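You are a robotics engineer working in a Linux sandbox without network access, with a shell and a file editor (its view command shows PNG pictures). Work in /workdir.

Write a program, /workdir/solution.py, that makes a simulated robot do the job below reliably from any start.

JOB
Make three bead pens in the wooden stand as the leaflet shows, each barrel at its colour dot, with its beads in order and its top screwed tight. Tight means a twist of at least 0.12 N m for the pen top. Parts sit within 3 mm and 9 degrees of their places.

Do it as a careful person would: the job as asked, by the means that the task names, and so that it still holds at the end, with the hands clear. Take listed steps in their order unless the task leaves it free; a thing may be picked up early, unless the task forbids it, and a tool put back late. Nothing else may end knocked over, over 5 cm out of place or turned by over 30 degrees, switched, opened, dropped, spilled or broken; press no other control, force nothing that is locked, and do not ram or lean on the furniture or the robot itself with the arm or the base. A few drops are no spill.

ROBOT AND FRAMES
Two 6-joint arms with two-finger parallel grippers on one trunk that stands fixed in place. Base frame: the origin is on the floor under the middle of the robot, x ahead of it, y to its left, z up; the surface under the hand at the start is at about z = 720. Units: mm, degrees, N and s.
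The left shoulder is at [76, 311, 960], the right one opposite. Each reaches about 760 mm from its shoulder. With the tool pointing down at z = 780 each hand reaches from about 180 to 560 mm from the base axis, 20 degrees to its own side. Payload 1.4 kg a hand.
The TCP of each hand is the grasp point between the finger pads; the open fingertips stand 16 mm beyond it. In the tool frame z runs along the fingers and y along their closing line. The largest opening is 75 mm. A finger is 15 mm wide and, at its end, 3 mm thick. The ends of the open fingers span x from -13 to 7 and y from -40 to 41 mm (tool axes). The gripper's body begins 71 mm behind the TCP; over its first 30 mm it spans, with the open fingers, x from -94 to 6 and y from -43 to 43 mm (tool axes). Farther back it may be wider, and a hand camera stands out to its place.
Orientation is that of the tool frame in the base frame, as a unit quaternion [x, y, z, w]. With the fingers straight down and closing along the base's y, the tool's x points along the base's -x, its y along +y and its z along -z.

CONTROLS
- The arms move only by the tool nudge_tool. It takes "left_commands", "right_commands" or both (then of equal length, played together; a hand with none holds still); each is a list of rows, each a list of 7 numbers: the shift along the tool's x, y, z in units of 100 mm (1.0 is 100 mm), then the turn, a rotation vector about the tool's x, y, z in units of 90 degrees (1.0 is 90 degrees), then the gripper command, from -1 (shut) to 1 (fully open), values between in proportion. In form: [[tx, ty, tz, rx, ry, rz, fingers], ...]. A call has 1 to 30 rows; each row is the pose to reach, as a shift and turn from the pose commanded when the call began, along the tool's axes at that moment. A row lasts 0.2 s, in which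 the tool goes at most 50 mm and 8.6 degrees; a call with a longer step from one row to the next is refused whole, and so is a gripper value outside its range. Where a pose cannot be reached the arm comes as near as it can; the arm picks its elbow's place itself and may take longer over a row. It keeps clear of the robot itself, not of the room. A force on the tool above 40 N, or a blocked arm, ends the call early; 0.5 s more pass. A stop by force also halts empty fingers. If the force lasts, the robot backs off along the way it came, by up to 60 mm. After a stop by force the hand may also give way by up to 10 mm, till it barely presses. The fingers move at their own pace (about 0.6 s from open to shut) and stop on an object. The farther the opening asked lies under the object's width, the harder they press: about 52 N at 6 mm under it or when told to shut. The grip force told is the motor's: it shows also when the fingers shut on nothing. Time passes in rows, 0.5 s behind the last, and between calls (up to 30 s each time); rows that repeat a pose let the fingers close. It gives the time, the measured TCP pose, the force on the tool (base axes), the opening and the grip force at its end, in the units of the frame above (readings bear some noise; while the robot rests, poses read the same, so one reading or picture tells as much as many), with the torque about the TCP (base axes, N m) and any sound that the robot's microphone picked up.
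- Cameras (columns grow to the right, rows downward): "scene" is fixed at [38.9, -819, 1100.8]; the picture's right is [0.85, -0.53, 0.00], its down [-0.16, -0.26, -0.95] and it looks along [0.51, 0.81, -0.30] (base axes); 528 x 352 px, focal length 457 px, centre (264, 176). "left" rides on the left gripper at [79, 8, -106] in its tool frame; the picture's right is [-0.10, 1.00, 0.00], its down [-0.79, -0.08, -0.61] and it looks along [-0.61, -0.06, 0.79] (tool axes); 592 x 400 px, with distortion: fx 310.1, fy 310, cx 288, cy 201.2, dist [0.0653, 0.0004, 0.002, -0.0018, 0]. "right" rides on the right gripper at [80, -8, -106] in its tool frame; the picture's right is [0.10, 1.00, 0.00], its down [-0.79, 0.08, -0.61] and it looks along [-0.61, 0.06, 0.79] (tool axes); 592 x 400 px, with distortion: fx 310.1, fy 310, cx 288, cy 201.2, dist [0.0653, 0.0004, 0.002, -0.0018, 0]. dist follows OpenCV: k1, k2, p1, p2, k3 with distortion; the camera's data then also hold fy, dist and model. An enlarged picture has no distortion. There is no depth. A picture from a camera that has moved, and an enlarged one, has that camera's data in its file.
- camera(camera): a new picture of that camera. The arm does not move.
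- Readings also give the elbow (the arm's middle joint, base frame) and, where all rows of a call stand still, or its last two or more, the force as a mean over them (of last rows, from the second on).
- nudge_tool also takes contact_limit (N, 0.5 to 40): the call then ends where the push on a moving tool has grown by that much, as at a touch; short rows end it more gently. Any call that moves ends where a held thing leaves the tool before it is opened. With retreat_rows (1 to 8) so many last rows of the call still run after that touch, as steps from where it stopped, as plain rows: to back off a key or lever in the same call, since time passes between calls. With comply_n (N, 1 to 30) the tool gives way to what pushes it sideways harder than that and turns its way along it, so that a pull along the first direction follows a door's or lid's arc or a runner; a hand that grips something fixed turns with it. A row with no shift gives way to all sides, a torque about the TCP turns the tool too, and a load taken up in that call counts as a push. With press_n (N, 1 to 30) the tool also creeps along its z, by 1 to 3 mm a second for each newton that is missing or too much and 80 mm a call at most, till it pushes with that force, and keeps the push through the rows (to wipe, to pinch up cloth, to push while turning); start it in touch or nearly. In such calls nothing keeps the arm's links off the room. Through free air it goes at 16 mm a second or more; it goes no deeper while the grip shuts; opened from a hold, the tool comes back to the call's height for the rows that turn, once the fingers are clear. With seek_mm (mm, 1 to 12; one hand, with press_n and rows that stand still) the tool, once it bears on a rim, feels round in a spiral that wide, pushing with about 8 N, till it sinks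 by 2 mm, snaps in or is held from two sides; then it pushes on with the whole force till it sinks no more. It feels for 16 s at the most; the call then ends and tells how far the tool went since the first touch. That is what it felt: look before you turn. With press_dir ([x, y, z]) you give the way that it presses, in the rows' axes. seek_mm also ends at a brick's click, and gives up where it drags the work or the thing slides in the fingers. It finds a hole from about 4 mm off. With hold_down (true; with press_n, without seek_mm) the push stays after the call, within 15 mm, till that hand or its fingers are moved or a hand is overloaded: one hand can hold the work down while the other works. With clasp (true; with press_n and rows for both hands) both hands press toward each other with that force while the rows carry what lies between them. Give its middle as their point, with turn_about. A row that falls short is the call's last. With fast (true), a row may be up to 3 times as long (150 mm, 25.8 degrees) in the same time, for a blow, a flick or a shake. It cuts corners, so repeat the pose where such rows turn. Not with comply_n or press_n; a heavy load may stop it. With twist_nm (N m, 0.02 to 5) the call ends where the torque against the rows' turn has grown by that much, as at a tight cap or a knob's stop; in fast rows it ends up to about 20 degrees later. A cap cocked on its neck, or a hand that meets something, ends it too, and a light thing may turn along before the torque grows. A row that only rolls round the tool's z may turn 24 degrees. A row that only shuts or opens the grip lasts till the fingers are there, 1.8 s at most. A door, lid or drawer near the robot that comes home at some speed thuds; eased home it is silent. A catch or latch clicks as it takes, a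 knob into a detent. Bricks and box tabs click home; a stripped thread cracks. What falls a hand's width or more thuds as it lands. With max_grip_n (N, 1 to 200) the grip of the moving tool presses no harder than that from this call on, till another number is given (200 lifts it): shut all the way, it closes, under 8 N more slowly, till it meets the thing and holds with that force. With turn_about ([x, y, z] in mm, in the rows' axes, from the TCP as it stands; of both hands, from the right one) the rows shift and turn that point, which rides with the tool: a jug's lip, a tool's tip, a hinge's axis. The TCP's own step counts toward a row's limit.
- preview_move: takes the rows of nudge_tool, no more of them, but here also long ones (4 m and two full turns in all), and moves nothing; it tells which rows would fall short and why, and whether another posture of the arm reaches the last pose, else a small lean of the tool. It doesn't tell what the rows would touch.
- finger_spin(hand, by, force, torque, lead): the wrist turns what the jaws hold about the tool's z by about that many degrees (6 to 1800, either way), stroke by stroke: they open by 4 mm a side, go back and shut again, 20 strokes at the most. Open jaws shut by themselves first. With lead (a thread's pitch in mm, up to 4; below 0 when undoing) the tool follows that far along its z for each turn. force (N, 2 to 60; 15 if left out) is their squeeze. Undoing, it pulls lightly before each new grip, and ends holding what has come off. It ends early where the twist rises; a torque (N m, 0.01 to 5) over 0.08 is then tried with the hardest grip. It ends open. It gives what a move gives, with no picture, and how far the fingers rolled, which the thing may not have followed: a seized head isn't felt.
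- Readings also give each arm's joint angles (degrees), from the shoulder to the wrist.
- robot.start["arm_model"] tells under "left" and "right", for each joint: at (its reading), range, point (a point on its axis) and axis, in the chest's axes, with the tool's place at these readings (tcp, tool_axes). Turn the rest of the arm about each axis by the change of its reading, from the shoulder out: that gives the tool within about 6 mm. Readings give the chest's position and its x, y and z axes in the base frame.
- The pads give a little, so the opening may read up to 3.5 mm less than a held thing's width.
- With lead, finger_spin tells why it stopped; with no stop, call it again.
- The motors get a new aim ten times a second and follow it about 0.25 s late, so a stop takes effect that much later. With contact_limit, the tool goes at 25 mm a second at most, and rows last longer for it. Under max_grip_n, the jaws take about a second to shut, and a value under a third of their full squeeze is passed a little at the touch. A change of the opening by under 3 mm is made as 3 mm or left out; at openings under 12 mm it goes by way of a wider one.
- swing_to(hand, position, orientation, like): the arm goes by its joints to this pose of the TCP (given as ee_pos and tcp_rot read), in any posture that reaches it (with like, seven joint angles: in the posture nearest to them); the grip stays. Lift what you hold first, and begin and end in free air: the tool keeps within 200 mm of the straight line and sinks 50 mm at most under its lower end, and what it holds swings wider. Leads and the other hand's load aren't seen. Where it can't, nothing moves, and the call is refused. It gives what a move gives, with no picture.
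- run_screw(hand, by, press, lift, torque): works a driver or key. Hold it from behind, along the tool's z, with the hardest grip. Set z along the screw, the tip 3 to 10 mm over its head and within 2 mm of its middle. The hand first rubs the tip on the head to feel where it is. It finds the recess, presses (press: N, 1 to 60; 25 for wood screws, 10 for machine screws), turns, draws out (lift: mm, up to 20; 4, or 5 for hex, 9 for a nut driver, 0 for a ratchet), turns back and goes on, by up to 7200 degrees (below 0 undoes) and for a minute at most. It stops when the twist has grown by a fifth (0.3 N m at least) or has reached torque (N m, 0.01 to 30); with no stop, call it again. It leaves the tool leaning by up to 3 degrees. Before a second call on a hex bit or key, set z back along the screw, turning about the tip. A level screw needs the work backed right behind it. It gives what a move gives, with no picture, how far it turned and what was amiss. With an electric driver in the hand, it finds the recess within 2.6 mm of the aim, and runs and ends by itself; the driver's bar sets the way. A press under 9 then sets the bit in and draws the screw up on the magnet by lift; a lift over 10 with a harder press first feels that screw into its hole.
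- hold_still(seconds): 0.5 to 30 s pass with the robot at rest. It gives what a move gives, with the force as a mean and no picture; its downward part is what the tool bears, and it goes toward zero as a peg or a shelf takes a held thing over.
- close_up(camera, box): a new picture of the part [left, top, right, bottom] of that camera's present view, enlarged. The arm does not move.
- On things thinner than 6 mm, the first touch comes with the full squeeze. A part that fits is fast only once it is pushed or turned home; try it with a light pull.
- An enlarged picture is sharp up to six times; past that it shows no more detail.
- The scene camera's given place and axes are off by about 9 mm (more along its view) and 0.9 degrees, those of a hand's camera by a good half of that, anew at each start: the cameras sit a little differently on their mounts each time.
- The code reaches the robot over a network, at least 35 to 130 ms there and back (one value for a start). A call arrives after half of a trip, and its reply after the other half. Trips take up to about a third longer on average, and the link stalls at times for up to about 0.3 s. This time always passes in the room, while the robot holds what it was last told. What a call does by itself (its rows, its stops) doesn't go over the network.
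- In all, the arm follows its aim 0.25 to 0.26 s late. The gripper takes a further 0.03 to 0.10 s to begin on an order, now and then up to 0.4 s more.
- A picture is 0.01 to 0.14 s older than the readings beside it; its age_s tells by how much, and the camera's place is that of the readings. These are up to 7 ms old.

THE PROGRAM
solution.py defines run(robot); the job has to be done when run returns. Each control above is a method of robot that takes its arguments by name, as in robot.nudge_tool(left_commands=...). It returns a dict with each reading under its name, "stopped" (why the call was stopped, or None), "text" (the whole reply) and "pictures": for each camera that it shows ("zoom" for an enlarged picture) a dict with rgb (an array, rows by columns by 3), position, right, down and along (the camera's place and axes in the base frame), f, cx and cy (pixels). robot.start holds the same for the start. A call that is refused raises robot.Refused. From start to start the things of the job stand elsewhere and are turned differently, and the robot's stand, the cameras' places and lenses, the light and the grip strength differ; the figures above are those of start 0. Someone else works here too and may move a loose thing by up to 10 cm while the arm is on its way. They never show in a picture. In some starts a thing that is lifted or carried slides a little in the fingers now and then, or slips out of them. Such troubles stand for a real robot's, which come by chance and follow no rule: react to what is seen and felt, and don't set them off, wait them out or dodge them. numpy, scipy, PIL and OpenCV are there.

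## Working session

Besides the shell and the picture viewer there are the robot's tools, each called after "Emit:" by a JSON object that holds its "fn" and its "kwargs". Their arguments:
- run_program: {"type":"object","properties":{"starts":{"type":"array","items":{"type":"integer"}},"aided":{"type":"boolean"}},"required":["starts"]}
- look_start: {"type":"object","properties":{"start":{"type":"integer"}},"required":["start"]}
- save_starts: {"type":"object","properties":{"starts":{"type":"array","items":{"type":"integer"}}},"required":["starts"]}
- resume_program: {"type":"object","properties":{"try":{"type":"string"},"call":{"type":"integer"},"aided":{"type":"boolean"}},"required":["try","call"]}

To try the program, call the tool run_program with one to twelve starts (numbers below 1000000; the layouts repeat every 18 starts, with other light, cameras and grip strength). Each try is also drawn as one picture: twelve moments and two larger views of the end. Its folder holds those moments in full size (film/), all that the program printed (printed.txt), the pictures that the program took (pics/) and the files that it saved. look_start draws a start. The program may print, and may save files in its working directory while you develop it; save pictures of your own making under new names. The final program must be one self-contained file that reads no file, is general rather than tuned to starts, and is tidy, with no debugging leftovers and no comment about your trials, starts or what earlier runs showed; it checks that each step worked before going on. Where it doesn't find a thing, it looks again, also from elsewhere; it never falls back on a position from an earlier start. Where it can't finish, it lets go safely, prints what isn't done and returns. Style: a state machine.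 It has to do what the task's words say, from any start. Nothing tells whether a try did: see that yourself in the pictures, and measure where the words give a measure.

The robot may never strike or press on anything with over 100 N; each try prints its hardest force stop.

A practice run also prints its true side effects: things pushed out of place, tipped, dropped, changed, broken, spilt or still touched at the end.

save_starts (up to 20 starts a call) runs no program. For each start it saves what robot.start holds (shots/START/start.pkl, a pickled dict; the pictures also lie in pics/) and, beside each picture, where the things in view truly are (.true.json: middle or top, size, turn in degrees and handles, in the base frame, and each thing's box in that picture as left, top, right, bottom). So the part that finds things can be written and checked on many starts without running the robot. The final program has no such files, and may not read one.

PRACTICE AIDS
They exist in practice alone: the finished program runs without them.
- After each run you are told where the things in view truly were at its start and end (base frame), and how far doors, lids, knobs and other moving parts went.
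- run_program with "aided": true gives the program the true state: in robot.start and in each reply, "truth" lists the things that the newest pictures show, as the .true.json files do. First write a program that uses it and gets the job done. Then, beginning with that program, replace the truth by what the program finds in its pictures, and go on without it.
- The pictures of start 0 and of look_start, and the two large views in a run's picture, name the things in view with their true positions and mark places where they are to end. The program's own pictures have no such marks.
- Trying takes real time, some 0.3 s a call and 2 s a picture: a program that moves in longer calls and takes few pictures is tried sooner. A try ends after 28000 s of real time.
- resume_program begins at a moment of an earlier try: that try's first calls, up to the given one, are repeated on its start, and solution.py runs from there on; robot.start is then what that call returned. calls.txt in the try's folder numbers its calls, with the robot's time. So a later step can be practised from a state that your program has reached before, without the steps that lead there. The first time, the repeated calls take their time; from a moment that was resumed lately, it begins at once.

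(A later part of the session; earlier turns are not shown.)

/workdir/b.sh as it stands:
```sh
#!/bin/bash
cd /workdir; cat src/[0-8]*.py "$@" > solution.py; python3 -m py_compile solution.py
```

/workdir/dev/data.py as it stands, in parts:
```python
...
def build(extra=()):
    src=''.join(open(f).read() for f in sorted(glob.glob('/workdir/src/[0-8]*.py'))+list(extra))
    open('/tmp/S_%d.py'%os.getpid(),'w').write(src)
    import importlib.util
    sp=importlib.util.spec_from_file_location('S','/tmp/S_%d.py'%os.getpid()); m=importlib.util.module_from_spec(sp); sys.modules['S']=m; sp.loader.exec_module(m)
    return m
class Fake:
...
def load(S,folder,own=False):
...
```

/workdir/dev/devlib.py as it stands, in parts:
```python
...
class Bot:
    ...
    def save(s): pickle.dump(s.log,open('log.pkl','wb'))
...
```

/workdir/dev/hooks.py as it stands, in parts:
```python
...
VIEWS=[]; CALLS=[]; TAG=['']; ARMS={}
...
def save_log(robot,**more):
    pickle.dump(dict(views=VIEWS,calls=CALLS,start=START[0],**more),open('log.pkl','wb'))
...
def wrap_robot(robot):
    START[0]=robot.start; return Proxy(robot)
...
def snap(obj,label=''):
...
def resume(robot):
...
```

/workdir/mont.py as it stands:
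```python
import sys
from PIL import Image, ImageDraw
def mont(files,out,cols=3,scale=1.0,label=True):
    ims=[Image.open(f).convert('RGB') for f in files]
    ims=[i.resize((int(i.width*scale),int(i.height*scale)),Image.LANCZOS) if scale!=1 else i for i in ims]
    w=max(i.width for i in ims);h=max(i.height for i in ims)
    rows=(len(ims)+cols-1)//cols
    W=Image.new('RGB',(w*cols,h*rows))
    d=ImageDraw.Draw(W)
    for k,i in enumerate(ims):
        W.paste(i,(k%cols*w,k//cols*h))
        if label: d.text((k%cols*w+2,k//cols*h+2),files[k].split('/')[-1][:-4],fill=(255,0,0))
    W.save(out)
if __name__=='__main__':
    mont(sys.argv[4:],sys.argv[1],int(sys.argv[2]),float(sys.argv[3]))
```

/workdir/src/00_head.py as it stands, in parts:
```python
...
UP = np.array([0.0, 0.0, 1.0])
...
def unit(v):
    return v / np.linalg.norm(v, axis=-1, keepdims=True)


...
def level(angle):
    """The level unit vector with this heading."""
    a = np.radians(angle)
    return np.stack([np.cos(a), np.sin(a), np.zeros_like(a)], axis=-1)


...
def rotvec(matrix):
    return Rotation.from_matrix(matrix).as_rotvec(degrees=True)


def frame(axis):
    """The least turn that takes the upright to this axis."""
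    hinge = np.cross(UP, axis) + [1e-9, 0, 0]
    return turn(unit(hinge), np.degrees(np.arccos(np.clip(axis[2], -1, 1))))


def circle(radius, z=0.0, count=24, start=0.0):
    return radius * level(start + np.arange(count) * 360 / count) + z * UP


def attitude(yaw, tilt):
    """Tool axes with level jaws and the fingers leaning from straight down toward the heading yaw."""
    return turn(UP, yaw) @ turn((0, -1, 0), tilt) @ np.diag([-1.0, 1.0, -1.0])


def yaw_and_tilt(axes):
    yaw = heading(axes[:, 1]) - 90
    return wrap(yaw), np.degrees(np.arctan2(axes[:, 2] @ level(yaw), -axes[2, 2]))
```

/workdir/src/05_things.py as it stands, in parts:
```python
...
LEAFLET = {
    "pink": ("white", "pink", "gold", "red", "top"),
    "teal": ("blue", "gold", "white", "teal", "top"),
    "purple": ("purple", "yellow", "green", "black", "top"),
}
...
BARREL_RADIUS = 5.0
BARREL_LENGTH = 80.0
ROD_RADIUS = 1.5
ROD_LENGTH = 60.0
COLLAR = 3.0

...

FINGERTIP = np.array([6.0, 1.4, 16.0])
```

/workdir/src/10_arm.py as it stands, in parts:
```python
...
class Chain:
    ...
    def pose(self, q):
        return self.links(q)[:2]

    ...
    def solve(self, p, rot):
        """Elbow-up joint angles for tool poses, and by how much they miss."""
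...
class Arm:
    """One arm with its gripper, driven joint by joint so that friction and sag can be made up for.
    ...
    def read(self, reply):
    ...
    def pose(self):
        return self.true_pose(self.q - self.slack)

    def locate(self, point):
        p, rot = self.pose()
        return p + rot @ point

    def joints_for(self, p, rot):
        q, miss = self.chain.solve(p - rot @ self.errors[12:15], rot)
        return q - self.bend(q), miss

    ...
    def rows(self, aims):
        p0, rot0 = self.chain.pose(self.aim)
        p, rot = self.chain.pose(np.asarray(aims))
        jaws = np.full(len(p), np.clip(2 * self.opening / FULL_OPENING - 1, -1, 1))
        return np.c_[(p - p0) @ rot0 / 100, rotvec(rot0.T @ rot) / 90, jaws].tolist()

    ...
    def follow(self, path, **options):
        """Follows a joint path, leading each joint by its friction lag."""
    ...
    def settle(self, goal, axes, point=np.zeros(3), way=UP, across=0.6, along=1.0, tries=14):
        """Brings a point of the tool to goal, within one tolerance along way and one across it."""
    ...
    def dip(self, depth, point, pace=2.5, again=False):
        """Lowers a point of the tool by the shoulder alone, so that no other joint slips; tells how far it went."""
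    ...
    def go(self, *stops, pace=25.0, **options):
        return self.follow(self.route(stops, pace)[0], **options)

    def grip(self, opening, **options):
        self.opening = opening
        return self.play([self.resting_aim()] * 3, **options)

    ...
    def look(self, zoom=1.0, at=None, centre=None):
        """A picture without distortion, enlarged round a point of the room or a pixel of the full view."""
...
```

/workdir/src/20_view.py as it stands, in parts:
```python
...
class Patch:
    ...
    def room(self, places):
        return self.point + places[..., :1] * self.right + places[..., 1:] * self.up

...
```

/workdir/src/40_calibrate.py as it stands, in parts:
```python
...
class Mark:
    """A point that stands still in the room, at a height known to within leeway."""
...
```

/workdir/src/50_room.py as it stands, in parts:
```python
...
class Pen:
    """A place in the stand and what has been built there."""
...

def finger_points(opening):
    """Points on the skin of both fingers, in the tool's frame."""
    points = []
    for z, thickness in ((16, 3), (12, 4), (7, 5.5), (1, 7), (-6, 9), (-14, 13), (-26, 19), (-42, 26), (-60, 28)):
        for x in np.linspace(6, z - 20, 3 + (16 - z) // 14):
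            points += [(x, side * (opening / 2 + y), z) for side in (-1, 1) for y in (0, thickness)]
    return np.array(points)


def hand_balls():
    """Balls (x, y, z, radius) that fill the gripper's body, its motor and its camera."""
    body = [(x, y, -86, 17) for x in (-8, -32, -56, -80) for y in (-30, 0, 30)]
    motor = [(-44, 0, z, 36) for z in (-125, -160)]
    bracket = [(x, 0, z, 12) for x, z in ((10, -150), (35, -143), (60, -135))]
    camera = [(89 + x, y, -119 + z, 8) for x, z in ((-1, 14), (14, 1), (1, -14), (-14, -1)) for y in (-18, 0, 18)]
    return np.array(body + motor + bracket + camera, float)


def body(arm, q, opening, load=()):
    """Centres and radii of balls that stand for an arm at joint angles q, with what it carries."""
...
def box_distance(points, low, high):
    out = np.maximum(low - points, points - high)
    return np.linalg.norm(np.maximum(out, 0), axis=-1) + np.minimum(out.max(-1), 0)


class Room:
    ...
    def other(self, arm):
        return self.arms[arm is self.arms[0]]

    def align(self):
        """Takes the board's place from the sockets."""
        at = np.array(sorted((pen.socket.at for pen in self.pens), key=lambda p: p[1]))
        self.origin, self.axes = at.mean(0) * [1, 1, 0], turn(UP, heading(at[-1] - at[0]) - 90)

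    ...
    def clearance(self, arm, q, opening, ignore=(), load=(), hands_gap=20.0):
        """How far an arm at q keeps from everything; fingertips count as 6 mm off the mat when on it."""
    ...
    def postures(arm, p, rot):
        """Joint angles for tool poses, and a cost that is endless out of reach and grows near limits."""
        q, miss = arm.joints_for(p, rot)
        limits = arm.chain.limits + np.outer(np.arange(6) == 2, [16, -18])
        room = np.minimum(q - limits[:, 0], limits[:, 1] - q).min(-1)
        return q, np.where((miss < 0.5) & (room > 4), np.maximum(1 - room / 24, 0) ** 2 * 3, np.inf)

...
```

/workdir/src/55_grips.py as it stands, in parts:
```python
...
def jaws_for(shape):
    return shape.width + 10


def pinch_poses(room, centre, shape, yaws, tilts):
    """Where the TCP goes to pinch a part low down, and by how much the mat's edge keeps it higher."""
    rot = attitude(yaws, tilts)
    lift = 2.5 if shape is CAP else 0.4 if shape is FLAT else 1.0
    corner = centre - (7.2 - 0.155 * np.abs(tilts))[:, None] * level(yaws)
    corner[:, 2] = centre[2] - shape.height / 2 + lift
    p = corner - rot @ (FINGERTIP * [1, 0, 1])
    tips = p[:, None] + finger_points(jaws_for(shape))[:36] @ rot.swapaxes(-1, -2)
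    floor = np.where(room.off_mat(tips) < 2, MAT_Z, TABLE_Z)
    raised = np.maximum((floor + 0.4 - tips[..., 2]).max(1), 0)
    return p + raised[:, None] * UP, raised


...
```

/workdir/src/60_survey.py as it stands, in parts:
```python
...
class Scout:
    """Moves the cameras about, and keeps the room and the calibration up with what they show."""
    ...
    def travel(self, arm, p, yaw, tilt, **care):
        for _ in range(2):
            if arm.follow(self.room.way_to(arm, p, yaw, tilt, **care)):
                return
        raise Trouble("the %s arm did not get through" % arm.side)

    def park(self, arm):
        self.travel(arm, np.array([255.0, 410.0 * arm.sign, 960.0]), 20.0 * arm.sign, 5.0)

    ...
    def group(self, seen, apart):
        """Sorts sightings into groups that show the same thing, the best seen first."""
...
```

View /tmp/m.png

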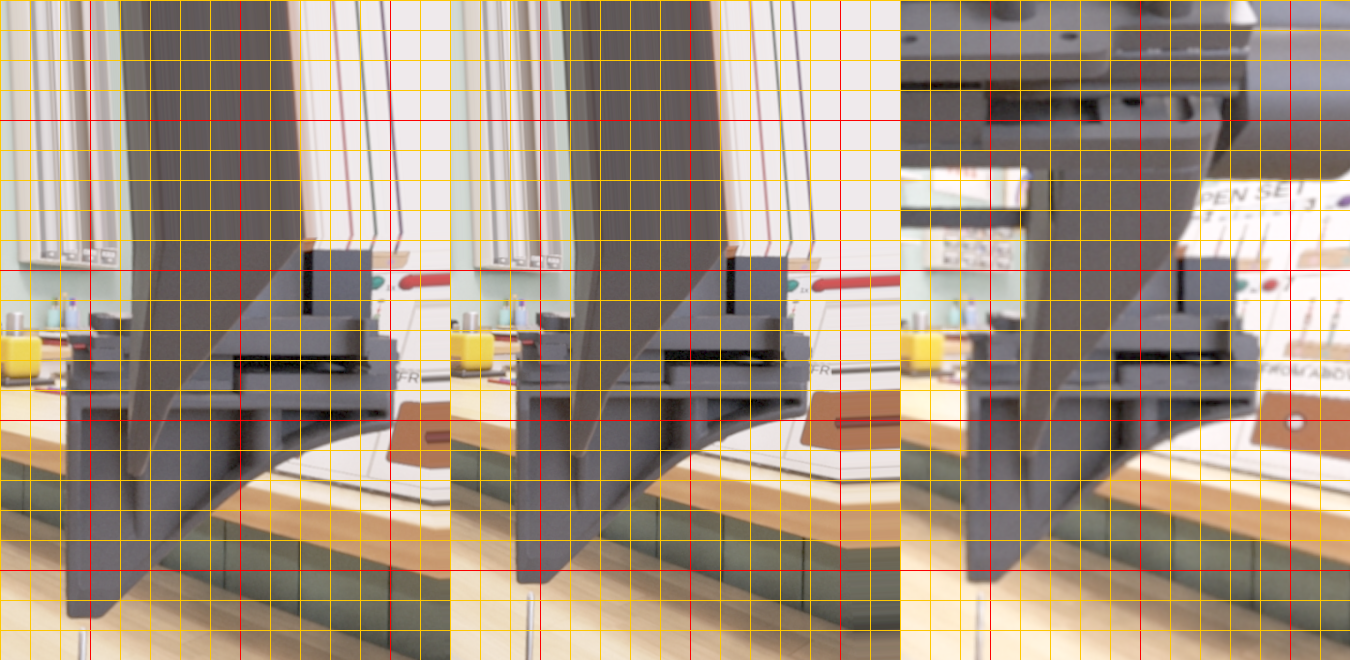

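```bash
cd /workdir
python3 - <<'EOF'
t=open('src/50_room.py').read()
a=t.index('def finger_points'); b=t.index('def hand_balls')
t=t[:a]+'''def finger_points(opening):
    """Points on the skin of both fingers, in the tool's frame."""
    return np.array([(x, side * (opening / 2 + y), z) for z, front, thickness in FINGER
                     for x in np.linspace(FINGERTIP[0], front, 3 + int(-front / 14))
                     for side in (-1, 1) for y in (0, thickness / 2, thickness)])


'''+t[b:]
t=t.replace("camera = [(89 + x, y, -119 + z, 8) for x, z in ((-1, 14), (14, 1), (1, -14), (-14, -1)) for y in (-18, 0, 18)]",
"camera = [(x, y, z, 6) for x, z in ((94, -102), (101, -112), (76, -132), (69, -122)) for y in (-16, 0, 16)]")
open('src/50_room.py','w').write(t)
t=open('src/05_things.py').read()
t=t.replace("FINGERTIP = np.array([6.0, 1.4, 16.0])","""# A finger in the tool's frame: the rear corner of its tip, and (z, x of its front edge, thickness) up to its root.
FINGERTIP = np.array([6.0, 1.4, 16.0])
FINGER = ((16, -5, 3), (12, -9, 4), (7, -14, 5.5), (0, -21, 7), (-7, -28, 9.5), (-14, -35, 13), (-21, -42, 16.5),
          (-29, -51, 20), (-36, -61, 23), (-44, -78, 27), (-51, -92, 29), (-62, -92, 29))""")
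open('src/05_things.py','w').write(t)
t=open('src/55_grips.py').read()
t=t.replace("finger_points(jaws_for(shape))[:36]","finger_points(jaws_for(shape))[:58]")
open('src/55_grips.py','w').write(t)
EOF
cat > /tmp/plan.py <<'EOF'
import sys,time; sys.path.insert(0,'/workdir/dev')
from data import *
S=build(); from S import *
np.set_printoptions(precision=1,suppress=True,linewidth=160)
L=pickle.load(open('/workdir/runs/019_start11/log.pkl','rb'))
s=Scout(Fake(L['start'])); room=s.room
PINCH=np.array([1.,0,11.])
def mutual(a,b):
    (ca,ra),(cb,rb)=a,b
    return np.min([cKDTree(ca[ra==r]).query(cb,distance_upper_bound=120)[0]-r-rb for r in np.unique(ra)],0).min(-1)
def plan(pen,htilt,hz):
    best=None
    for holder in s.arms:
        turner=room.other(holder)
        hy=-holder.sign*np.arange(-30,91,10.); rot=attitude(hy,htilt)
        q,c=room.postures(holder,pen.neck*[1,1,0]+hz*UP-rot@PINCH,rot)
        c+=np.where(room.clearance(holder,q,22,[pen],hands_gap=-np.inf)>1,0,np.inf)
        ty=-turner.sign*np.arange(-40,131,10.); tt=np.array([0,10,20,30,40.])
        rot=attitude(*np.meshgrid(ty,tt)); tq,tc=room.postures(turner,pen.tip+4*UP-rot@[1.5,0,12],rot)
        tc+=np.where(room.clearance(turner,tq,22,[pen],hands_gap=-np.inf)>6,0,np.inf)
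        B=body(turner,tq,20)
        for k in np.flatnonzero(np.isfinite(c)):
            gap=np.where(np.isfinite(tc),mutual(body(holder,q[k],10),B),-99)
            for n in range(4,10):
                g=np.lib.stride_tricks.sliding_window_view(gap,n,1).min(-1)
                sc=np.minimum(g,20)+n*0.7-c[k]; i,j=np.unravel_index(sc.argmax(),sc.shape)
                if best is None or sc[i,j]>best[0]: best=(sc[i,j],holder.side[0],hy[k],tt[i],ty[j],ty[j+n-1],round(g[i,j]))
    return best and tuple(x if isinstance(x,str) else int(x) for x in best[1:])
for x,y in ((365,-50),(365,100),(415,0),(465,50),(515,-100),(515,0),(565,50)):
    room.pens=[Pen(c,Mark(np.array([x,y+70*(1-k),765.]),1),True,5) for k,c in enumerate(LEAFLET)]; room.align()
    for ht,hz in ((75,804),):
        t=time.time(); print(x,y,ht,[plan(p,ht,hz) for p in room.pens],'%.0fs'%(time.time()-t))
EOF
python3 /tmp/plan.py
```

```text
365 -50 75 [('r', 0, 0, 20, -20, 19), ('l', -10, 0, -30, 10, 19), ('l', -20, 0, -40, 0, 19)] 2s
365 100 75 [('r', 20, 0, 40, 0, 19), ('r', 20, 0, 40, 0, 19), ('r', 0, 0, 20, -20, 19)] 2s
415 0 75 [('r', 20, 0, 40, 0, 19), ('l', -20, 0, -40, -10, 19), ('l', -20, 0, -40, 0, 19)] 3s
465 50 75 [('r', 20, 0, 40, 0, 19), ('r', 40, 40, -80, -120, 14), ('r', 90, 40, -70, -110, 18)] 3s
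515 -100 75 [('l', -90, 40, 70, 100, 18), ('l', 20, 10, -10, 50, 12), ('l', 10, 10, -30, 50, 10)] 3s
515 0 75 [('l', -90, 40, 60, 90, 17), ('l', -40, 40, 70, 100, 13), ('r', 90, 40, -60, -90, 17)] 3s
565 50 75 [('r', 40, 40, -60, -90, 11), ('r', 40, 30, 10, -70, 2), ('r', 90, 40, -30, -70, 14)] 3s
```

```bash
cd /workdir; python3 - <<'EOF'
t=open('src/05_things.py').read()
t=t.replace("BARREL_LENGTH = 80.0","BARREL_LENGTH = 84.0").replace("ROD_LENGTH = 60.0","ROD_LENGTH = 56.0").replace("COLLAR = 3.0","COLLAR = 4.0")
open('src/05_things.py','w').write(t)
EOF
cat > dev/t_screw.py <<'EOF'
def st(robot,arm,pen,tag):
    v=arm.look(5,at=pen.tip-10*UP); T=CALLS[-1]['truth'] or []
    c=[t for t in T if np.linalg.norm(np.array(t['centre'])[:2]-pen.tip[:2])<15 and ('top' in t['name'] or 'barrel' in t['name'])]
    print('  ',tag,[(t['name'][4:],t['centre'][2],t['tilt'],t['yaw']) for t in c])
def stroke_path(arm,pivot,hold,yaw,tilt,pace=4.):
    y0=yaw_and_tilt(arm.pose()[1])[0]; n=int(abs(yaw-y0)/pace)+1
    rot=attitude(np.linspace(y0,yaw,n+1)[1:],tilt)
    return arm.joints_for(pivot-rot@hold,rot)[0]
def swing(arm,pivot,hold,yaw,tilt,pace=4.,**k):
    return arm.follow(stroke_path(arm,pivot,hold,yaw,tilt,pace),**k)
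def mutual(a,b):
    (ca,ra),(cb,rb)=a,b
    return np.min([cKDTree(ca[ra==r]).query(cb,distance_upper_bound=120)[0]-r-rb for r in np.unique(ra)],0).min(-1)
def notes(r): return [l for l in r['text'].split('\n') if not l.startswith(('left_','right_','chest','time'))]
EOF
cat > dev/r1.py <<'EOF'
def run(robot):
    robot=wrap_robot(robot); s=resume(robot)
    try:
        arm,tip,hold,up,part=s.keep; pen=s.room.pens[1]; o=s.room.other(arm)
        p0=arm.locate(hold); arm.dip(p0[2]-tip[2]+2,hold,pace=2); pivot=arm.locate(hold)
        arm.grip(24); pivot=pivot+4*UP; swing(arm,pivot,hold,20,0)
        TAG[0]='side'; o.look(1.5,at=arm.locate(np.array([60,0,-100.]))); VIEWS[-1].update(pose=arm.pose()); robot.close_up(camera='scene',box=[0,0,400,266]); VIEWS.append(VIEWS[-1])
        o.opening=24; rot=attitude(20,68); P=np.array([1,0,14.]); g=pen.neck*[1,1,0]+787*UP
        s.travel(o,g-rot@P-25*level(20)+8*UP,20,68,hands_gap=5); print(notes(o.reply))
        TAG[0]='hold'; o.look(3,at=g)
        o.go((g-rot@P,20,68),pace=5); print(notes(o.reply)); ok=o.settle(g,rot,P,across=1.2,along=1.5); print(ok,o.locate(P)-g,o.force); o.look(3,at=g)
        o.grip(0,max_grip_n=60); print('w',o.width,o.squeeze); o.look(3,at=g)
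        for y in (130,-100):
            path=stroke_path(arm,pivot,hold,y,0,7); r=robot.preview_move(**{arm.side+'_commands':arm.rows(path)})
            print(r['text'][:600]); print(mutual(body(o,o.q,10),body(arm,path,24)).round())
        s.keep=(arm,pivot,hold); arm.grip(24); snap(s,'held')
        for k in range(12):
            swing(arm,pivot,hold,55,0,pace=6); arm.settle(pivot,attitude(55,0),hold,across=1.5,along=1.5); arm.grip(0,max_grip_n=25)
            swing(arm,pivot,hold,-15,0); st(robot,arm,pen,'%d %s Tz %.2f %.2f w %.1f %s'%(k,arm.locate(hold)-pivot,arm.reply['left_ft_torque'][2],arm.reply['right_ft_torque'][2],arm.width,notes(arm.reply)[1:]))
            arm.grip(24)
    finally:
        save_log(robot)
EOF
./b.sh dev/hooks.py dev/t_bead.py dev/t_screw.py dev/r1.py
```

```text
(no output)
```

Emit:
{"fn": "resume_program", "kwargs": {"try": "019_start11", "call": 117, "aided": true}}

```text
start 11: the program crashed; ended at 180 s after 8 calls; force stops 0; side effects: none; picture: runs/023_start11/film.png
truly, at the start (base frame, mm): pen barrel middle [445.0, -270.0, 796.0], turned -90.0 degrees; round bead middle [315.0, 295.0, 733.0], turned -90.0 degrees; flat bead middle [266.0, 373.0, 730.0], turned -164.0 degrees; round bead middle [403.0, 202.0, 733.0], turned -23.0 degrees; pen barrel middle [445.0, -170.0, 796.0], turned -90.0 degrees; round bead middle [237.0, -127.0, 733.0], turned 160.0 degrees; flat bead middle [277.0, 187.0, 730.0], turned -111.0 degrees; round bead middle [420.0, 403.0, 733.0], turned -167.0 degrees; faceted bead middle [320.0, 216.0, 733.0], turned 96.0 degrees; pen barrel middle [445.0, -220.0, 796.0], turned -90.0 degrees; faceted bead middle [255.0, 295.0, 733.0], turned -90.0 degrees; round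 bead middle [408.0, 286.0, 733.0], turned -91.0 degrees; flat bead middle [315.0, 427.0, 730.0], turned 165.0 degrees; pen top middle [289.0, 127.0, 733.0], turned -52.0 degrees; pen top middle [227.0, 108.0, 733.0], turned -103.0 degrees; pen top middle [276.0, 6.0, 733.0], turned -161.0 degrees
truly, at the end (base frame, mm): pen barrel middle [365.0, 121.0, 802.0], turned -56.0 degrees; round bead middle [315.0, 295.0, 733.0], turned -90.0 degrees; flat bead middle [266.0, 373.0, 730.0], turned -164.0 degrees; round bead middle [403.0, 202.0, 733.0], turned -23.0 degrees; pen barrel middle [366.0, 51.0, 802.0], turned -32.0 degrees; round bead middle [237.0, -127.0, 733.0], turned 160.0 degrees; flat bead middle [277.0, 187.0, 730.0], turned -111.0 degrees; round bead middle [420.0, 403.0, 733.0], turned -167.0 degrees; faceted bead middle [320.0, 216.0, 733.0], turned 96.0 degrees; pen barrel middle [367.0, -19.0, 802.0], turned -56.0 degrees; faceted bead middle [255.0, 295.0, 733.0], turned -90.0 degrees; round bead middle [408.0, 286.0, 733.0], turned -91.0 degrees; round bead middle [259.0, -327.0, 733.0], turned -64.0 degrees; flat bead middle [315.0, 427.0, 730.0], turned 165.0 degrees; pen top middle [289.0, 127.0, 733.0], turned -52.0 degrees; pen top middle [227.0, 108.0, 733.0], turned -103.0 degrees
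resumed /workdir/runs/019_start11/snap_117.pkl
Traceback (most recent call last):
  File "solution.py", line 1508, in run
    s.travel(o,g-rot@P-25*level(20)+8*UP,20,68,hands_gap=5); print(notes(o.reply))
    ~~~~~~~~^^^^^^^^^^^^^^^^^^^^^^^^^^^^^^^^^^^^^^^^^^^^^^^
  File "solution.py", line 1200, in travel
    raise Trouble("the %s arm did not get through" % arm.side)
<run_path>.Trouble: the right arm did not get through
```

```bash
cd /workdir; python3 - <<'EOF'
import pickle,numpy as np
np.set_printoptions(precision=1,suppress=True,linewidth=200)
L=pickle.load(open('runs/023_start11/log.pkl','rb'))
for c in L['calls'][-4:]: print(c['n'],c['name'],c['rows'],c.get('p'),c.get('yt'),c.get('q'),c.get('stopped'),c['notes'])
EOF
ls runs/023_start11/pics/*png; python3 mont.py /tmp/m.png 3 1 $(ls runs/023_start11/pics/*zoom.png) $(ls runs/023_start11/film/* | tail -1)
```

```text
122 close_up 0 None None None None []
123 nudge_tool 14 [265.7 -36.7 894.3] [28.8 61.1] [ 63.7 -10.  154.3 -18.9 121.5  19.6] None ["right hand out of reach, approached as far as the arm can: row 5 (row 5: the arm would meet the robot's body; short by 14.0 mm and 4.0 degrees)", "right joints allow a turn about the tool's z of: [100.0, -110.0]"]
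124 swing_to 0 [267.2 -35.9 896.4] [28.4 61.7] [ 63.7 -10.  154.3 -19.5 121.9  19.7] None []
125 nudge_tool 11 [266.1 -34.8 896.8] [28.4 62. ] [ 64.1 -10.  154.5 -20.  122.2  19.8] None ["right hand out of reach, approached as far as the arm can: row 1 (row 1: the arm would meet the robot's body; short by 12.0 mm and 3.0 degrees)", "right joints allow a turn about the tool's z of: [100.0, -110.0]"]
runs/023_start11/pics/146_zoom.png
runs/023_start11/pics/147_zoom.png
```

View /tmp/m.png

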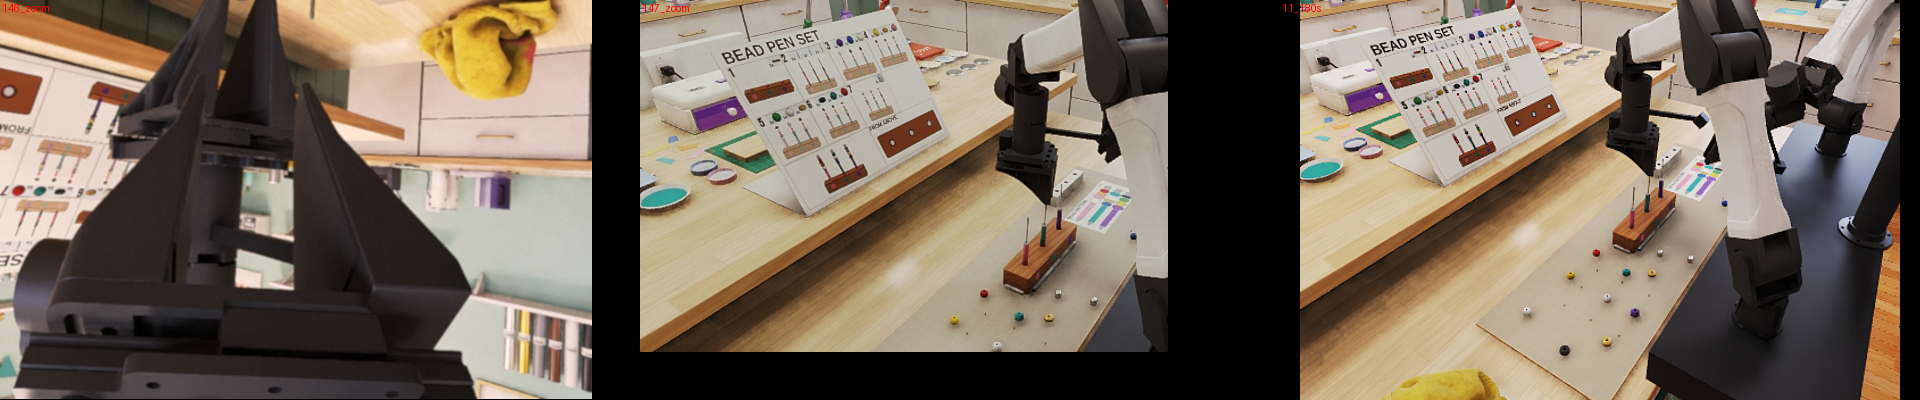

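```bash
cd /workdir; python3 - <<'EOF'
import json,glob,numpy as np,cv2
from PIL import Image
ims=[]
for n in (11,3,0,13,1,8):
    f='shots/%d/pics/000_scene.png'%n; c=json.load(open(f[:-3]+'json'))
    im=np.array(Image.open(f).convert('RGB')).astype(float); im=(255*(im/255)**0.6).astype(np.uint8).copy()
    if n==11: print(c.keys())
    A=np.c_[c['right'],c['down'],c['along']]; P=np.array(c['position'])
    def pr(p):
        l=(np.array(p,float)-P)@A; return tuple((np.array([c['cx'],c['cy']])+c['f']*l[:2]/l[2]).astype(int).tolist()) if l[2]>20 else None
    for x,col in ((110,(0,255,0)),(150,(255,0,0))):
      for z in (893,720):
        pts=[pr([x,y,z]) for y in range(-380,381,20)]
        for p in pts:
            if p: cv2.circle(im,p,1,col,-1)
    ims.append(im); print(n,P)
Image.fromarray(np.vstack([np.hstack(ims[:3]),np.hstack(ims[3:])])).save('/tmp/m.png')
EOF
```

```text
dict_keys(['position', 'right', 'down', 'along', 'f', 'cx', 'cy', 'age_s'])
11 [  48.1  738.2 1340.4]
3 [ 116.5  649.8 1357.8]
0 [  38.9 -819.  1100.8]
13 [ 208.9  968.8 1106.5]
1 [ 198.8 -868.2 1117.1]
8 [ 272.3 -718.3 1103.9]
```

View /tmp/m.png

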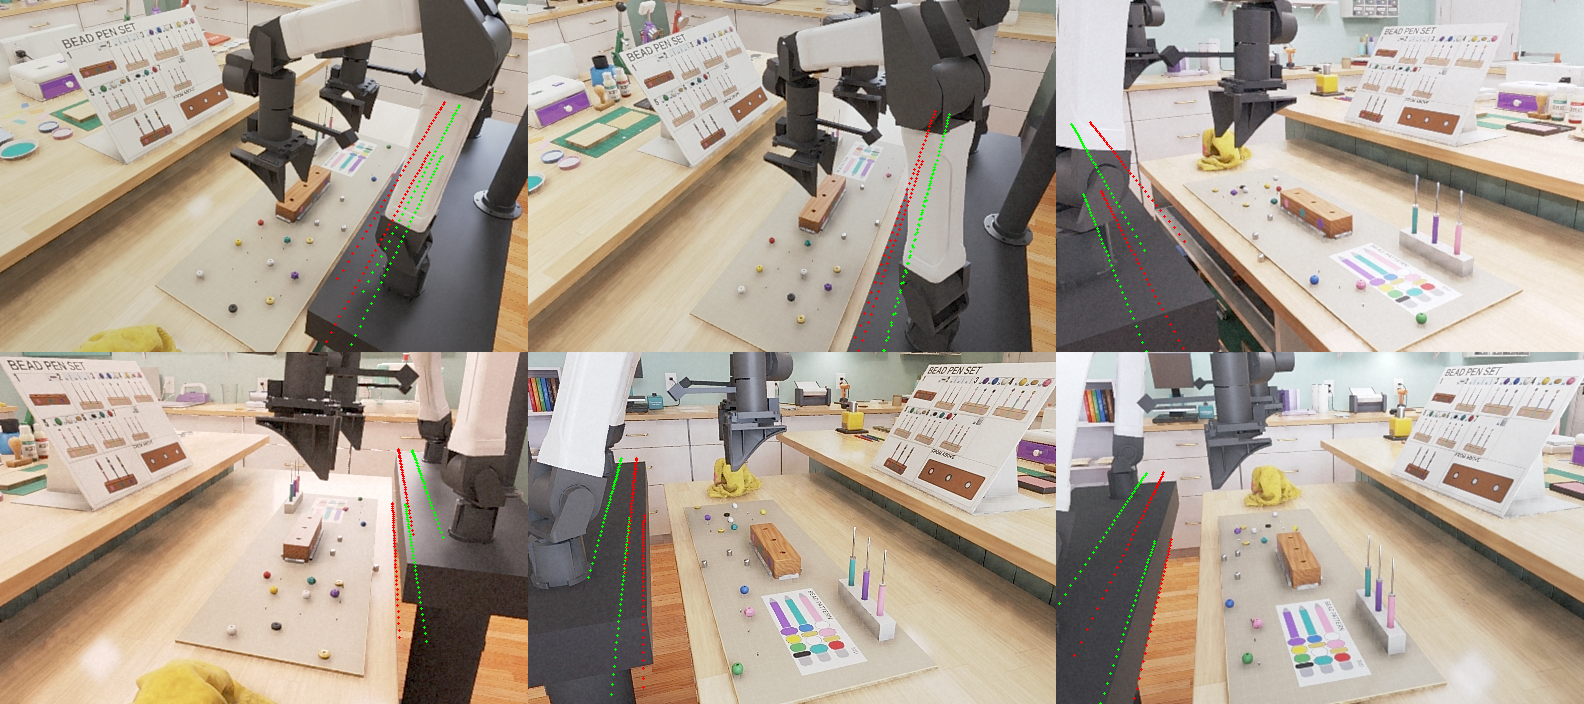

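```bash
cd /workdir; cat > dev/r1.py <<'EOF'
import re
def probe(robot,arm,p,rot,way,step):
    p0,R0=arm.chain.pose(arm.aim)
    safe=np.array([400.,p[1]*0.5-150,980])
    pts=[safe,p]+[p+way*step*k for k in range(1,29)]
    rows=[np.r_[(x-p0)@R0/100,rotvec(R0.T@rot)/90,-1].tolist() for x in pts]
    try: t=robot.preview_move(**{arm.side+'_commands':rows})['text']
    except robot.Refused as e: t='refused '+str(e)
    return pts,t
def run(robot):
    robot=wrap_robot(robot); s=Scout(robot); out=[]
    s.park(s.arms[0]); arm=s.arms[1]; arm.opening=0; s.travel(arm,np.array([400.,-200,980]),0,10)
    rng=np.random.default_rng(0)
    for k in range(140):
        yaw=rng.uniform(10,100); tilt=rng.uniform(-25,75); z=rng.uniform(720,900); y=rng.uniform(-150,120); way=np.array([-1.,0,0]); x=400
        if k%4==0:
            way=-UP; x=rng.uniform(60,300); z=1060; y=rng.uniform(-50,100)
        rot=attitude(yaw,tilt); p=np.array([x,y,z])
        pts,t=probe(robot,arm,p,rot,way,10)
        if k<4: print(t[:500])
        m=re.search(r'row (\d+)',t)
        if m and 3<int(m.group(1)):
            pts,t=probe(robot,arm,pts[int(m.group(1))-4],rot,way,1.2)
        out.append((pts,rot,t))
    pickle.dump(dict(out=out,start=robot.start),open('probe.pkl','wb'))
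EOF
./b.sh dev/hooks.py dev/r1.py
```

```text
(no output)
```

Emit:
{"fn": "run_program", "kwargs": {"starts": [15]}}

```text
start 15: the program ran to its end; ended at 35 s after 234 calls; force stops 0; side effects: none; picture: runs/024_start15/film.png
truly, at the start (base frame, mm): pen barrel middle [645.0, -270.0, 796.0], turned -90.0 degrees; round bead middle [492.0, 311.0, 733.0], turned -36.0 degrees; faceted bead middle [452.0, -251.0, 733.0], turned -105.0 degrees; flat bead middle [456.0, 385.0, 730.0], turned -131.0 degrees; round bead middle [619.0, 206.0, 733.0], turned 37.0 degrees; pen barrel middle [645.0, -170.0, 796.0], turned -90.0 degrees; round bead middle [416.0, -194.0, 733.0], turned -42.0 degrees; flat bead middle [455.0, 240.0, 730.0], turned -90.0 degrees; round bead middle [623.0, 339.0, 733.0], turned 72.0 degrees; faceted bead middle [491.0, 266.0, 733.0], turned -67.0 degrees; pen barrel middle [645.0, -220.0, 796.0], turned -90.0 degrees; faceted bead middle [455.0, 295.0, 733.0], turned -90.0 degrees; round bead middle [565.0, 324.0, 733.0], turned 37.0 degrees; round bead middle [464.0, -361.0, 733.0], turned 148.0 degrees; flat bead middle [521.0, 369.0, 730.0], turned -139.0 degrees; pen top middle [421.0, 86.0, 733.0], turned 73.0 degrees
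truly, at the end (base frame, mm): pen barrel middle [645.0, -270.0, 796.0], turned -90.0 degrees; round bead middle [492.0, 311.0, 733.0], turned -36.0 degrees; faceted bead middle [452.0, -251.0, 733.0], turned -105.0 degrees; flat bead middle [456.0, 385.0, 730.0], turned -131.0 degrees; round bead middle [619.0, 206.0, 733.0], turned 37.0 degrees; pen barrel middle [645.0, -170.0, 796.0], turned -90.0 degrees; round bead middle [416.0, -194.0, 733.0], turned -42.0 degrees; flat bead middle [455.0, 240.0, 730.0], turned -90.0 degrees; round bead middle [623.0, 339.0, 733.0], turned 72.0 degrees; faceted bead middle [491.0, 266.0, 733.0], turned -67.0 degrees; pen barrel middle [645.0, -220.0, 796.0], turned -90.0 degrees; faceted bead middle [455.0, 295.0, 733.0], turned -90.0 degrees; round bead middle [565.0, 324.0, 733.0], turned 37.0 degrees; round bead middle [464.0, -361.0, 733.0], turned 148.0 degrees; flat bead middle [521.0, 369.0, 730.0], turned -139.0 degrees; pen top middle [421.0, 86.0, 733.0], turned 73.0 degrees
right hand would fall short: row 2, 3, 4, 5, 6, 7, 8, 9, 10, 11, 12, 13 (row 2: joint 4 at its end (1 is at the shoulder); short by 201.0 mm and 0.0 degrees; another posture of the arm reaches the last pose)
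right hand would fall short: row 19, 20, 21, 22, 23, 24, 25, 26, 27, 28, 29, 30 (row 19: the arm would meet the robot's body; short by 6.0 mm and 0.0 degrees; no clear posture reaches the last pose from here)
right hand would fall short: row 1, 26, 27, 28, 29, 30 (row 1: joint 4 at its end (1 is at the shoulder); short by 4.0 mm and 31.0 degrees; no clear posture reaches the last pose from here)
right hand would fall short: row 1, 2, 3, 26, 27, 28, 29, 30 (row 1: joint 4 at its end (1 is at the shoulder); short by 4.0 mm and 4.0 degrees; no clear posture reaches the last pose from here)
```

```bash
cd /workdir; cat > /tmp/pr.py <<'EOF'
import sys,re; sys.path.insert(0,'/workdir/dev')
from data import *
S=build(); from S import *
np.set_printoptions(precision=0,suppress=True,linewidth=160)
D=pickle.load(open(sys.argv[1],'rb')); arm=Arm(Fake(D['start']),'right'); arm.errors*=0
nf=len(finger_points(0)); names=['finger']*nf+['body']*12+['motor']*2+['bracket']*3+['camera']*12+['fore']*5+['wrist']*5
res=[]
for pts,rot,t in D['out']:
    m=re.search(r'\(row (\d+): ([^;]*); short by ([\d.]+) mm',t)
    if not m or 'body' not in m.group(2) or int(m.group(1))<3 or np.linalg.norm(pts[3]-pts[2])>2: continue
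    way=unit(pts[3]-pts[2]); p=pts[int(m.group(1))-1]-way*float(m.group(3))
    q,miss=arm.chain.solve(p,rot); c,r=body(arm,q,0)
    d=box_distance(c,np.array([-200,-420,833.]),np.array([160,420,893.]))-r; k=d.argmin()
    res.append((names[k],'down' if way[2] else 'back',round(d[k]),np.array(yaw_and_tilt(rot)),p,(c[k]-p)@rot,c[k][2].round()))
for r in sorted(res,key=lambda r:(r[0],r[1],r[3][1])): print(*r)
EOF
python3 /tmp/pr.py runs/024_start15/probe.pkl
```

```text
body back -18 [95. -5.] [ 196. -144.  812.] [-80.  30. -86.] 891.0
body back -5 [82. -2.] [200. -37. 785.] [ -8.  30. -86.] 871.0
body back -6 [85.  1.] [200. -96. 747.] [ -8.  30. -86.] 834.0
body back 0 [94. 14.] [211.  87. 750.] [-80.  30. -86.] 852.0
body back -6 [89. 26.] [201. 119. 782.] [ -8.  30. -86.] 863.0
body back -6 [83. 31.] [205. -39. 772.] [ -8.  30. -86.] 850.0
body back -8 [97. 31.] [201. -85. 767.] [-80.  30. -86.] 882.0
body back 2 [98. 32.] [211.  59. 721.] [-80.  30. -86.] 837.0
body back 1 [72. 34.] [213.  31. 741.] [-32.  30. -86.] 830.0
body back -5 [81. 36.] [ 208. -118.  754.] [ -8.  30. -86.] 829.0
body back -10 [97. 42.] [190.  77. 816.] [ -8.  30. -86.] 885.0
body back -5 [88. 45.] [204.  57. 773.] [ -8.  30. -86.] 839.0
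body back -6 [87. 57.] [205. -24. 790.] [ -8.  30. -86.] 844.0
bracket back 24 [30. 31.] [290.  43. 722.] [  60.   -0. -135.] 807.0
bracket back 13 [48. 34.] [265. 102. 742.] [  60.   -0. -135.] 821.0
bracket back 19 [30. 37.] [289.  75. 735.] [  35.   -0. -143.] 828.0
bracket back 16 [37. 42.] [290. 104. 756.] [  60.   -0. -135.] 816.0
bracket back 5 [58. 54.] [253.  48. 795.] [  60.   -0. -135.] 827.0
bracket back -3 [16. 58.] [304. -62. 789.] [  35.   -0. -143.] 834.0
bracket back 3 [46. 66.] [277.   6. 821.] [  35.   -0. -143.] 847.0
camera back -17 [36.  3.] [192.   6. 785.] [  94.  -16. -102.] 882.0
camera back -22 [63.  9.] [203.  90. 790.] [  94.   16. -102.] 877.0
camera back -12 [29. 11.] [267. -74. 760.] [ 101.   16. -112.] 852.0
camera back 4 [11. 12.] [287.  26. 734.] [ 101.   16. -112.] 824.0
camera back -13 [51. 14.] [245.  52. 762.] [ 101.   16. -112.] 845.0
camera back -19 [50. 16.] [241. -88. 775.] [ 101.   16. -112.] 856.0
camera back -23 [74. 21.] [192.  63. 811.] [  94.   16. -102.] 873.0
camera back -4 [54. 23.] [ 247. -108.  766.] [ 101.   16. -112.] 831.0
camera back -1 [49. 26.] [260.  61. 755.] [  76.   16. -132.] 840.0
camera back -34 [27. 28.] [ 213. -126.  814.] [  94.   16. -102.] 861.0
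camera back -7 [34. 29.] [287. 101. 800.] [ 101.   16. -112.] 849.0
camera back -20 [83. 35.] [179.  97. 838.] [ 101.   16. -112.] 871.0
camera back -34 [59. 36.] [193. -47. 830.] [ 101.   16. -112.] 861.0
camera back 6 [20. 37.] [310.  16. 795.] [ 101.   16. -112.] 822.0
camera back -35 [72. 40.] [180. -45. 844.] [  94.   16. -102.] 862.0
camera back -30 [22. 41.] [ 176. -106.  855.] [  94.  -16. -102.] 869.0
camera back -18 [84. 43.] [165.  55. 871.] [  94.   16. -102.] 881.0
camera back -15 [31. 45.] [289. -97. 845.] [ 101.   16. -112.] 854.0
camera back 4 [14. 46.] [319.  73. 822.] [ 101.   16. -112.] 827.0
camera back 4 [11. 47.] [321.  27. 842.] [ 101.   16. -112.] 844.0
camera back 2 [22. 47.] [311. -66. 815.] [  76.   16. -132.] 849.0
camera back -10 [65. 48.] [234. 102. 818.] [  76.   16. -132.] 850.0
camera back -2 [35. 48.] [295.  93. 822.] [  76.   16. -132.] 854.0
camera back 0 [23. 50.] [311. -34. 840.] [ 101.   16. -112.] 835.0
camera back -29 [16. 52.] [163. -42. 868.] [ 101.  -16. -112.] 856.0
camera back -15 [74. 54.] [209. -63. 864.] [  76.   16. -132.] 880.0
camera back -3 [17. 63.] [313. -79. 890.] [  76.   16. -132.] 883.0
camera back 0 [25. 63.] [311.   0. 862.] [  76.   16. -132.] 853.0
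camera back -12 [70. 71.] [220.  52. 887.] [  76.   16. -132.] 858.0
camera back -3 [26. 71.] [304. -20. 864.] [  76.   16. -132.] 834.0
camera back -1 [23. 72.] [308.  72. 880.] [  76.   16. -132.] 848.0
camera down -35 [37. 17.] [221.  47. 785.] [ 101.   16. -112.] 862.0
camera down -34 [21. 18.] [230. -15. 785.] [ 101.   16. -112.] 861.0
camera down -29 [14. 48.] [233. -48. 856.] [ 101.  -16. -112.] 856.0
camera down -28 [56. 57.] [192. -21. 878.] [  94.   16. -102.] 855.0
camera down -24 [74. 59.] [198.  35. 885.] [ 101.   16. -112.] 855.0
camera down -31 [54. 64.] [197.  -2. 898.] [  94.  -16. -102.] 858.0
camera down -32 [47. 66.] [160.  74. 903.] [  94.   16. -102.] 859.0
camera down -34 [50. 70.] [209.  99. 915.] [  94.   16. -102.] 861.0
camera down -34 [54. 73.] [125.  79. 920.] [  94.   16. -102.] 861.0
finger back -6 [58. -2.] [ 170. -104.  860.] [  6.  16. -21.] 881.0
finger back -5 [69.  1.] [166. -77. 875.] [ 6. 10. -7.] 882.0
finger back -11 [58. 11.] [179.  32. 835.] [  6.  27. -44.] 877.0
finger back -10 [78. 19.] [ 184. -116.  826.] [  6.  29. -62.] 883.0
finger back -10 [95. 21.] [169. -16. 856.] [  6.  20. -29.] 881.0
finger back 0 [61. 23.] [ 177. -127.  882.] [  6.  13. -14.] 892.0
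finger back -19 [78. 26.] [ 145. -132.  887.] [ 6.  4. 12.] 874.0
finger back -10 [64. 27.] [166.  26. 870.] [  6.  13. -14.] 880.0
finger back -15 [62. 29.] [181.  55. 841.] [  6.  27. -44.] 877.0
finger back -14 [18. 33.] [176.  65. 852.] [  6.  23. -36.] 879.0
finger back -12 [60. 34.] [ 164. -111.  873.] [  6.  13. -14.] 881.0
finger back 14 [62. 35.] [ 189. -130.  893.] [  6.  13. -14.] 901.0
finger down -25 [60. 14.] [142.  -5. 877.] [6. 5. 7.] 868.0
finger down -30 [71. 32.] [101. -28. 877.] [ 6. -4. 12.] 863.0
finger down -13 [18. 33.] [177.  98. 851.] [  6.  23. -36.] 878.0
finger down -30 [84. 33.] [ 77. -47. 877.] [ 1.  3. 16.] 863.0
finger down -14 [72. 34.] [171.  -7. 855.] [  6.  20. -29.] 876.0
finger down -30 [75. 40.] [119.  36. 876.] [ 6. -4. 12.] 863.0
finger down -30 [58. 56.] [101.   9. 877.] [ 6.  3. 16.] 863.0
fore back 3 [74. 68.] [291.  47. 741.] [ -49.   30. -234.] 873.0
fore back -31 [61. 74.] [243.  78. 797.] [ -44.   -6. -240.] 907.0
motor back -10 [63. 45.] [222. -66. 745.] [ -44.    0. -160.] 889.0
motor back -14 [55. 49.] [235. -45. 752.] [ -44.   -0. -160.] 889.0
motor back -27 [32. 68.] [279.  59. 799.] [ -44.   -0. -160.] 899.0
wrist back -14 [68. 48.] [220. -55. 735.] [ -65.    4. -203.] 919.0
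wrist back -20 [34. 58.] [284.   8. 751.] [ -60.  -19. -217.] 917.0
```

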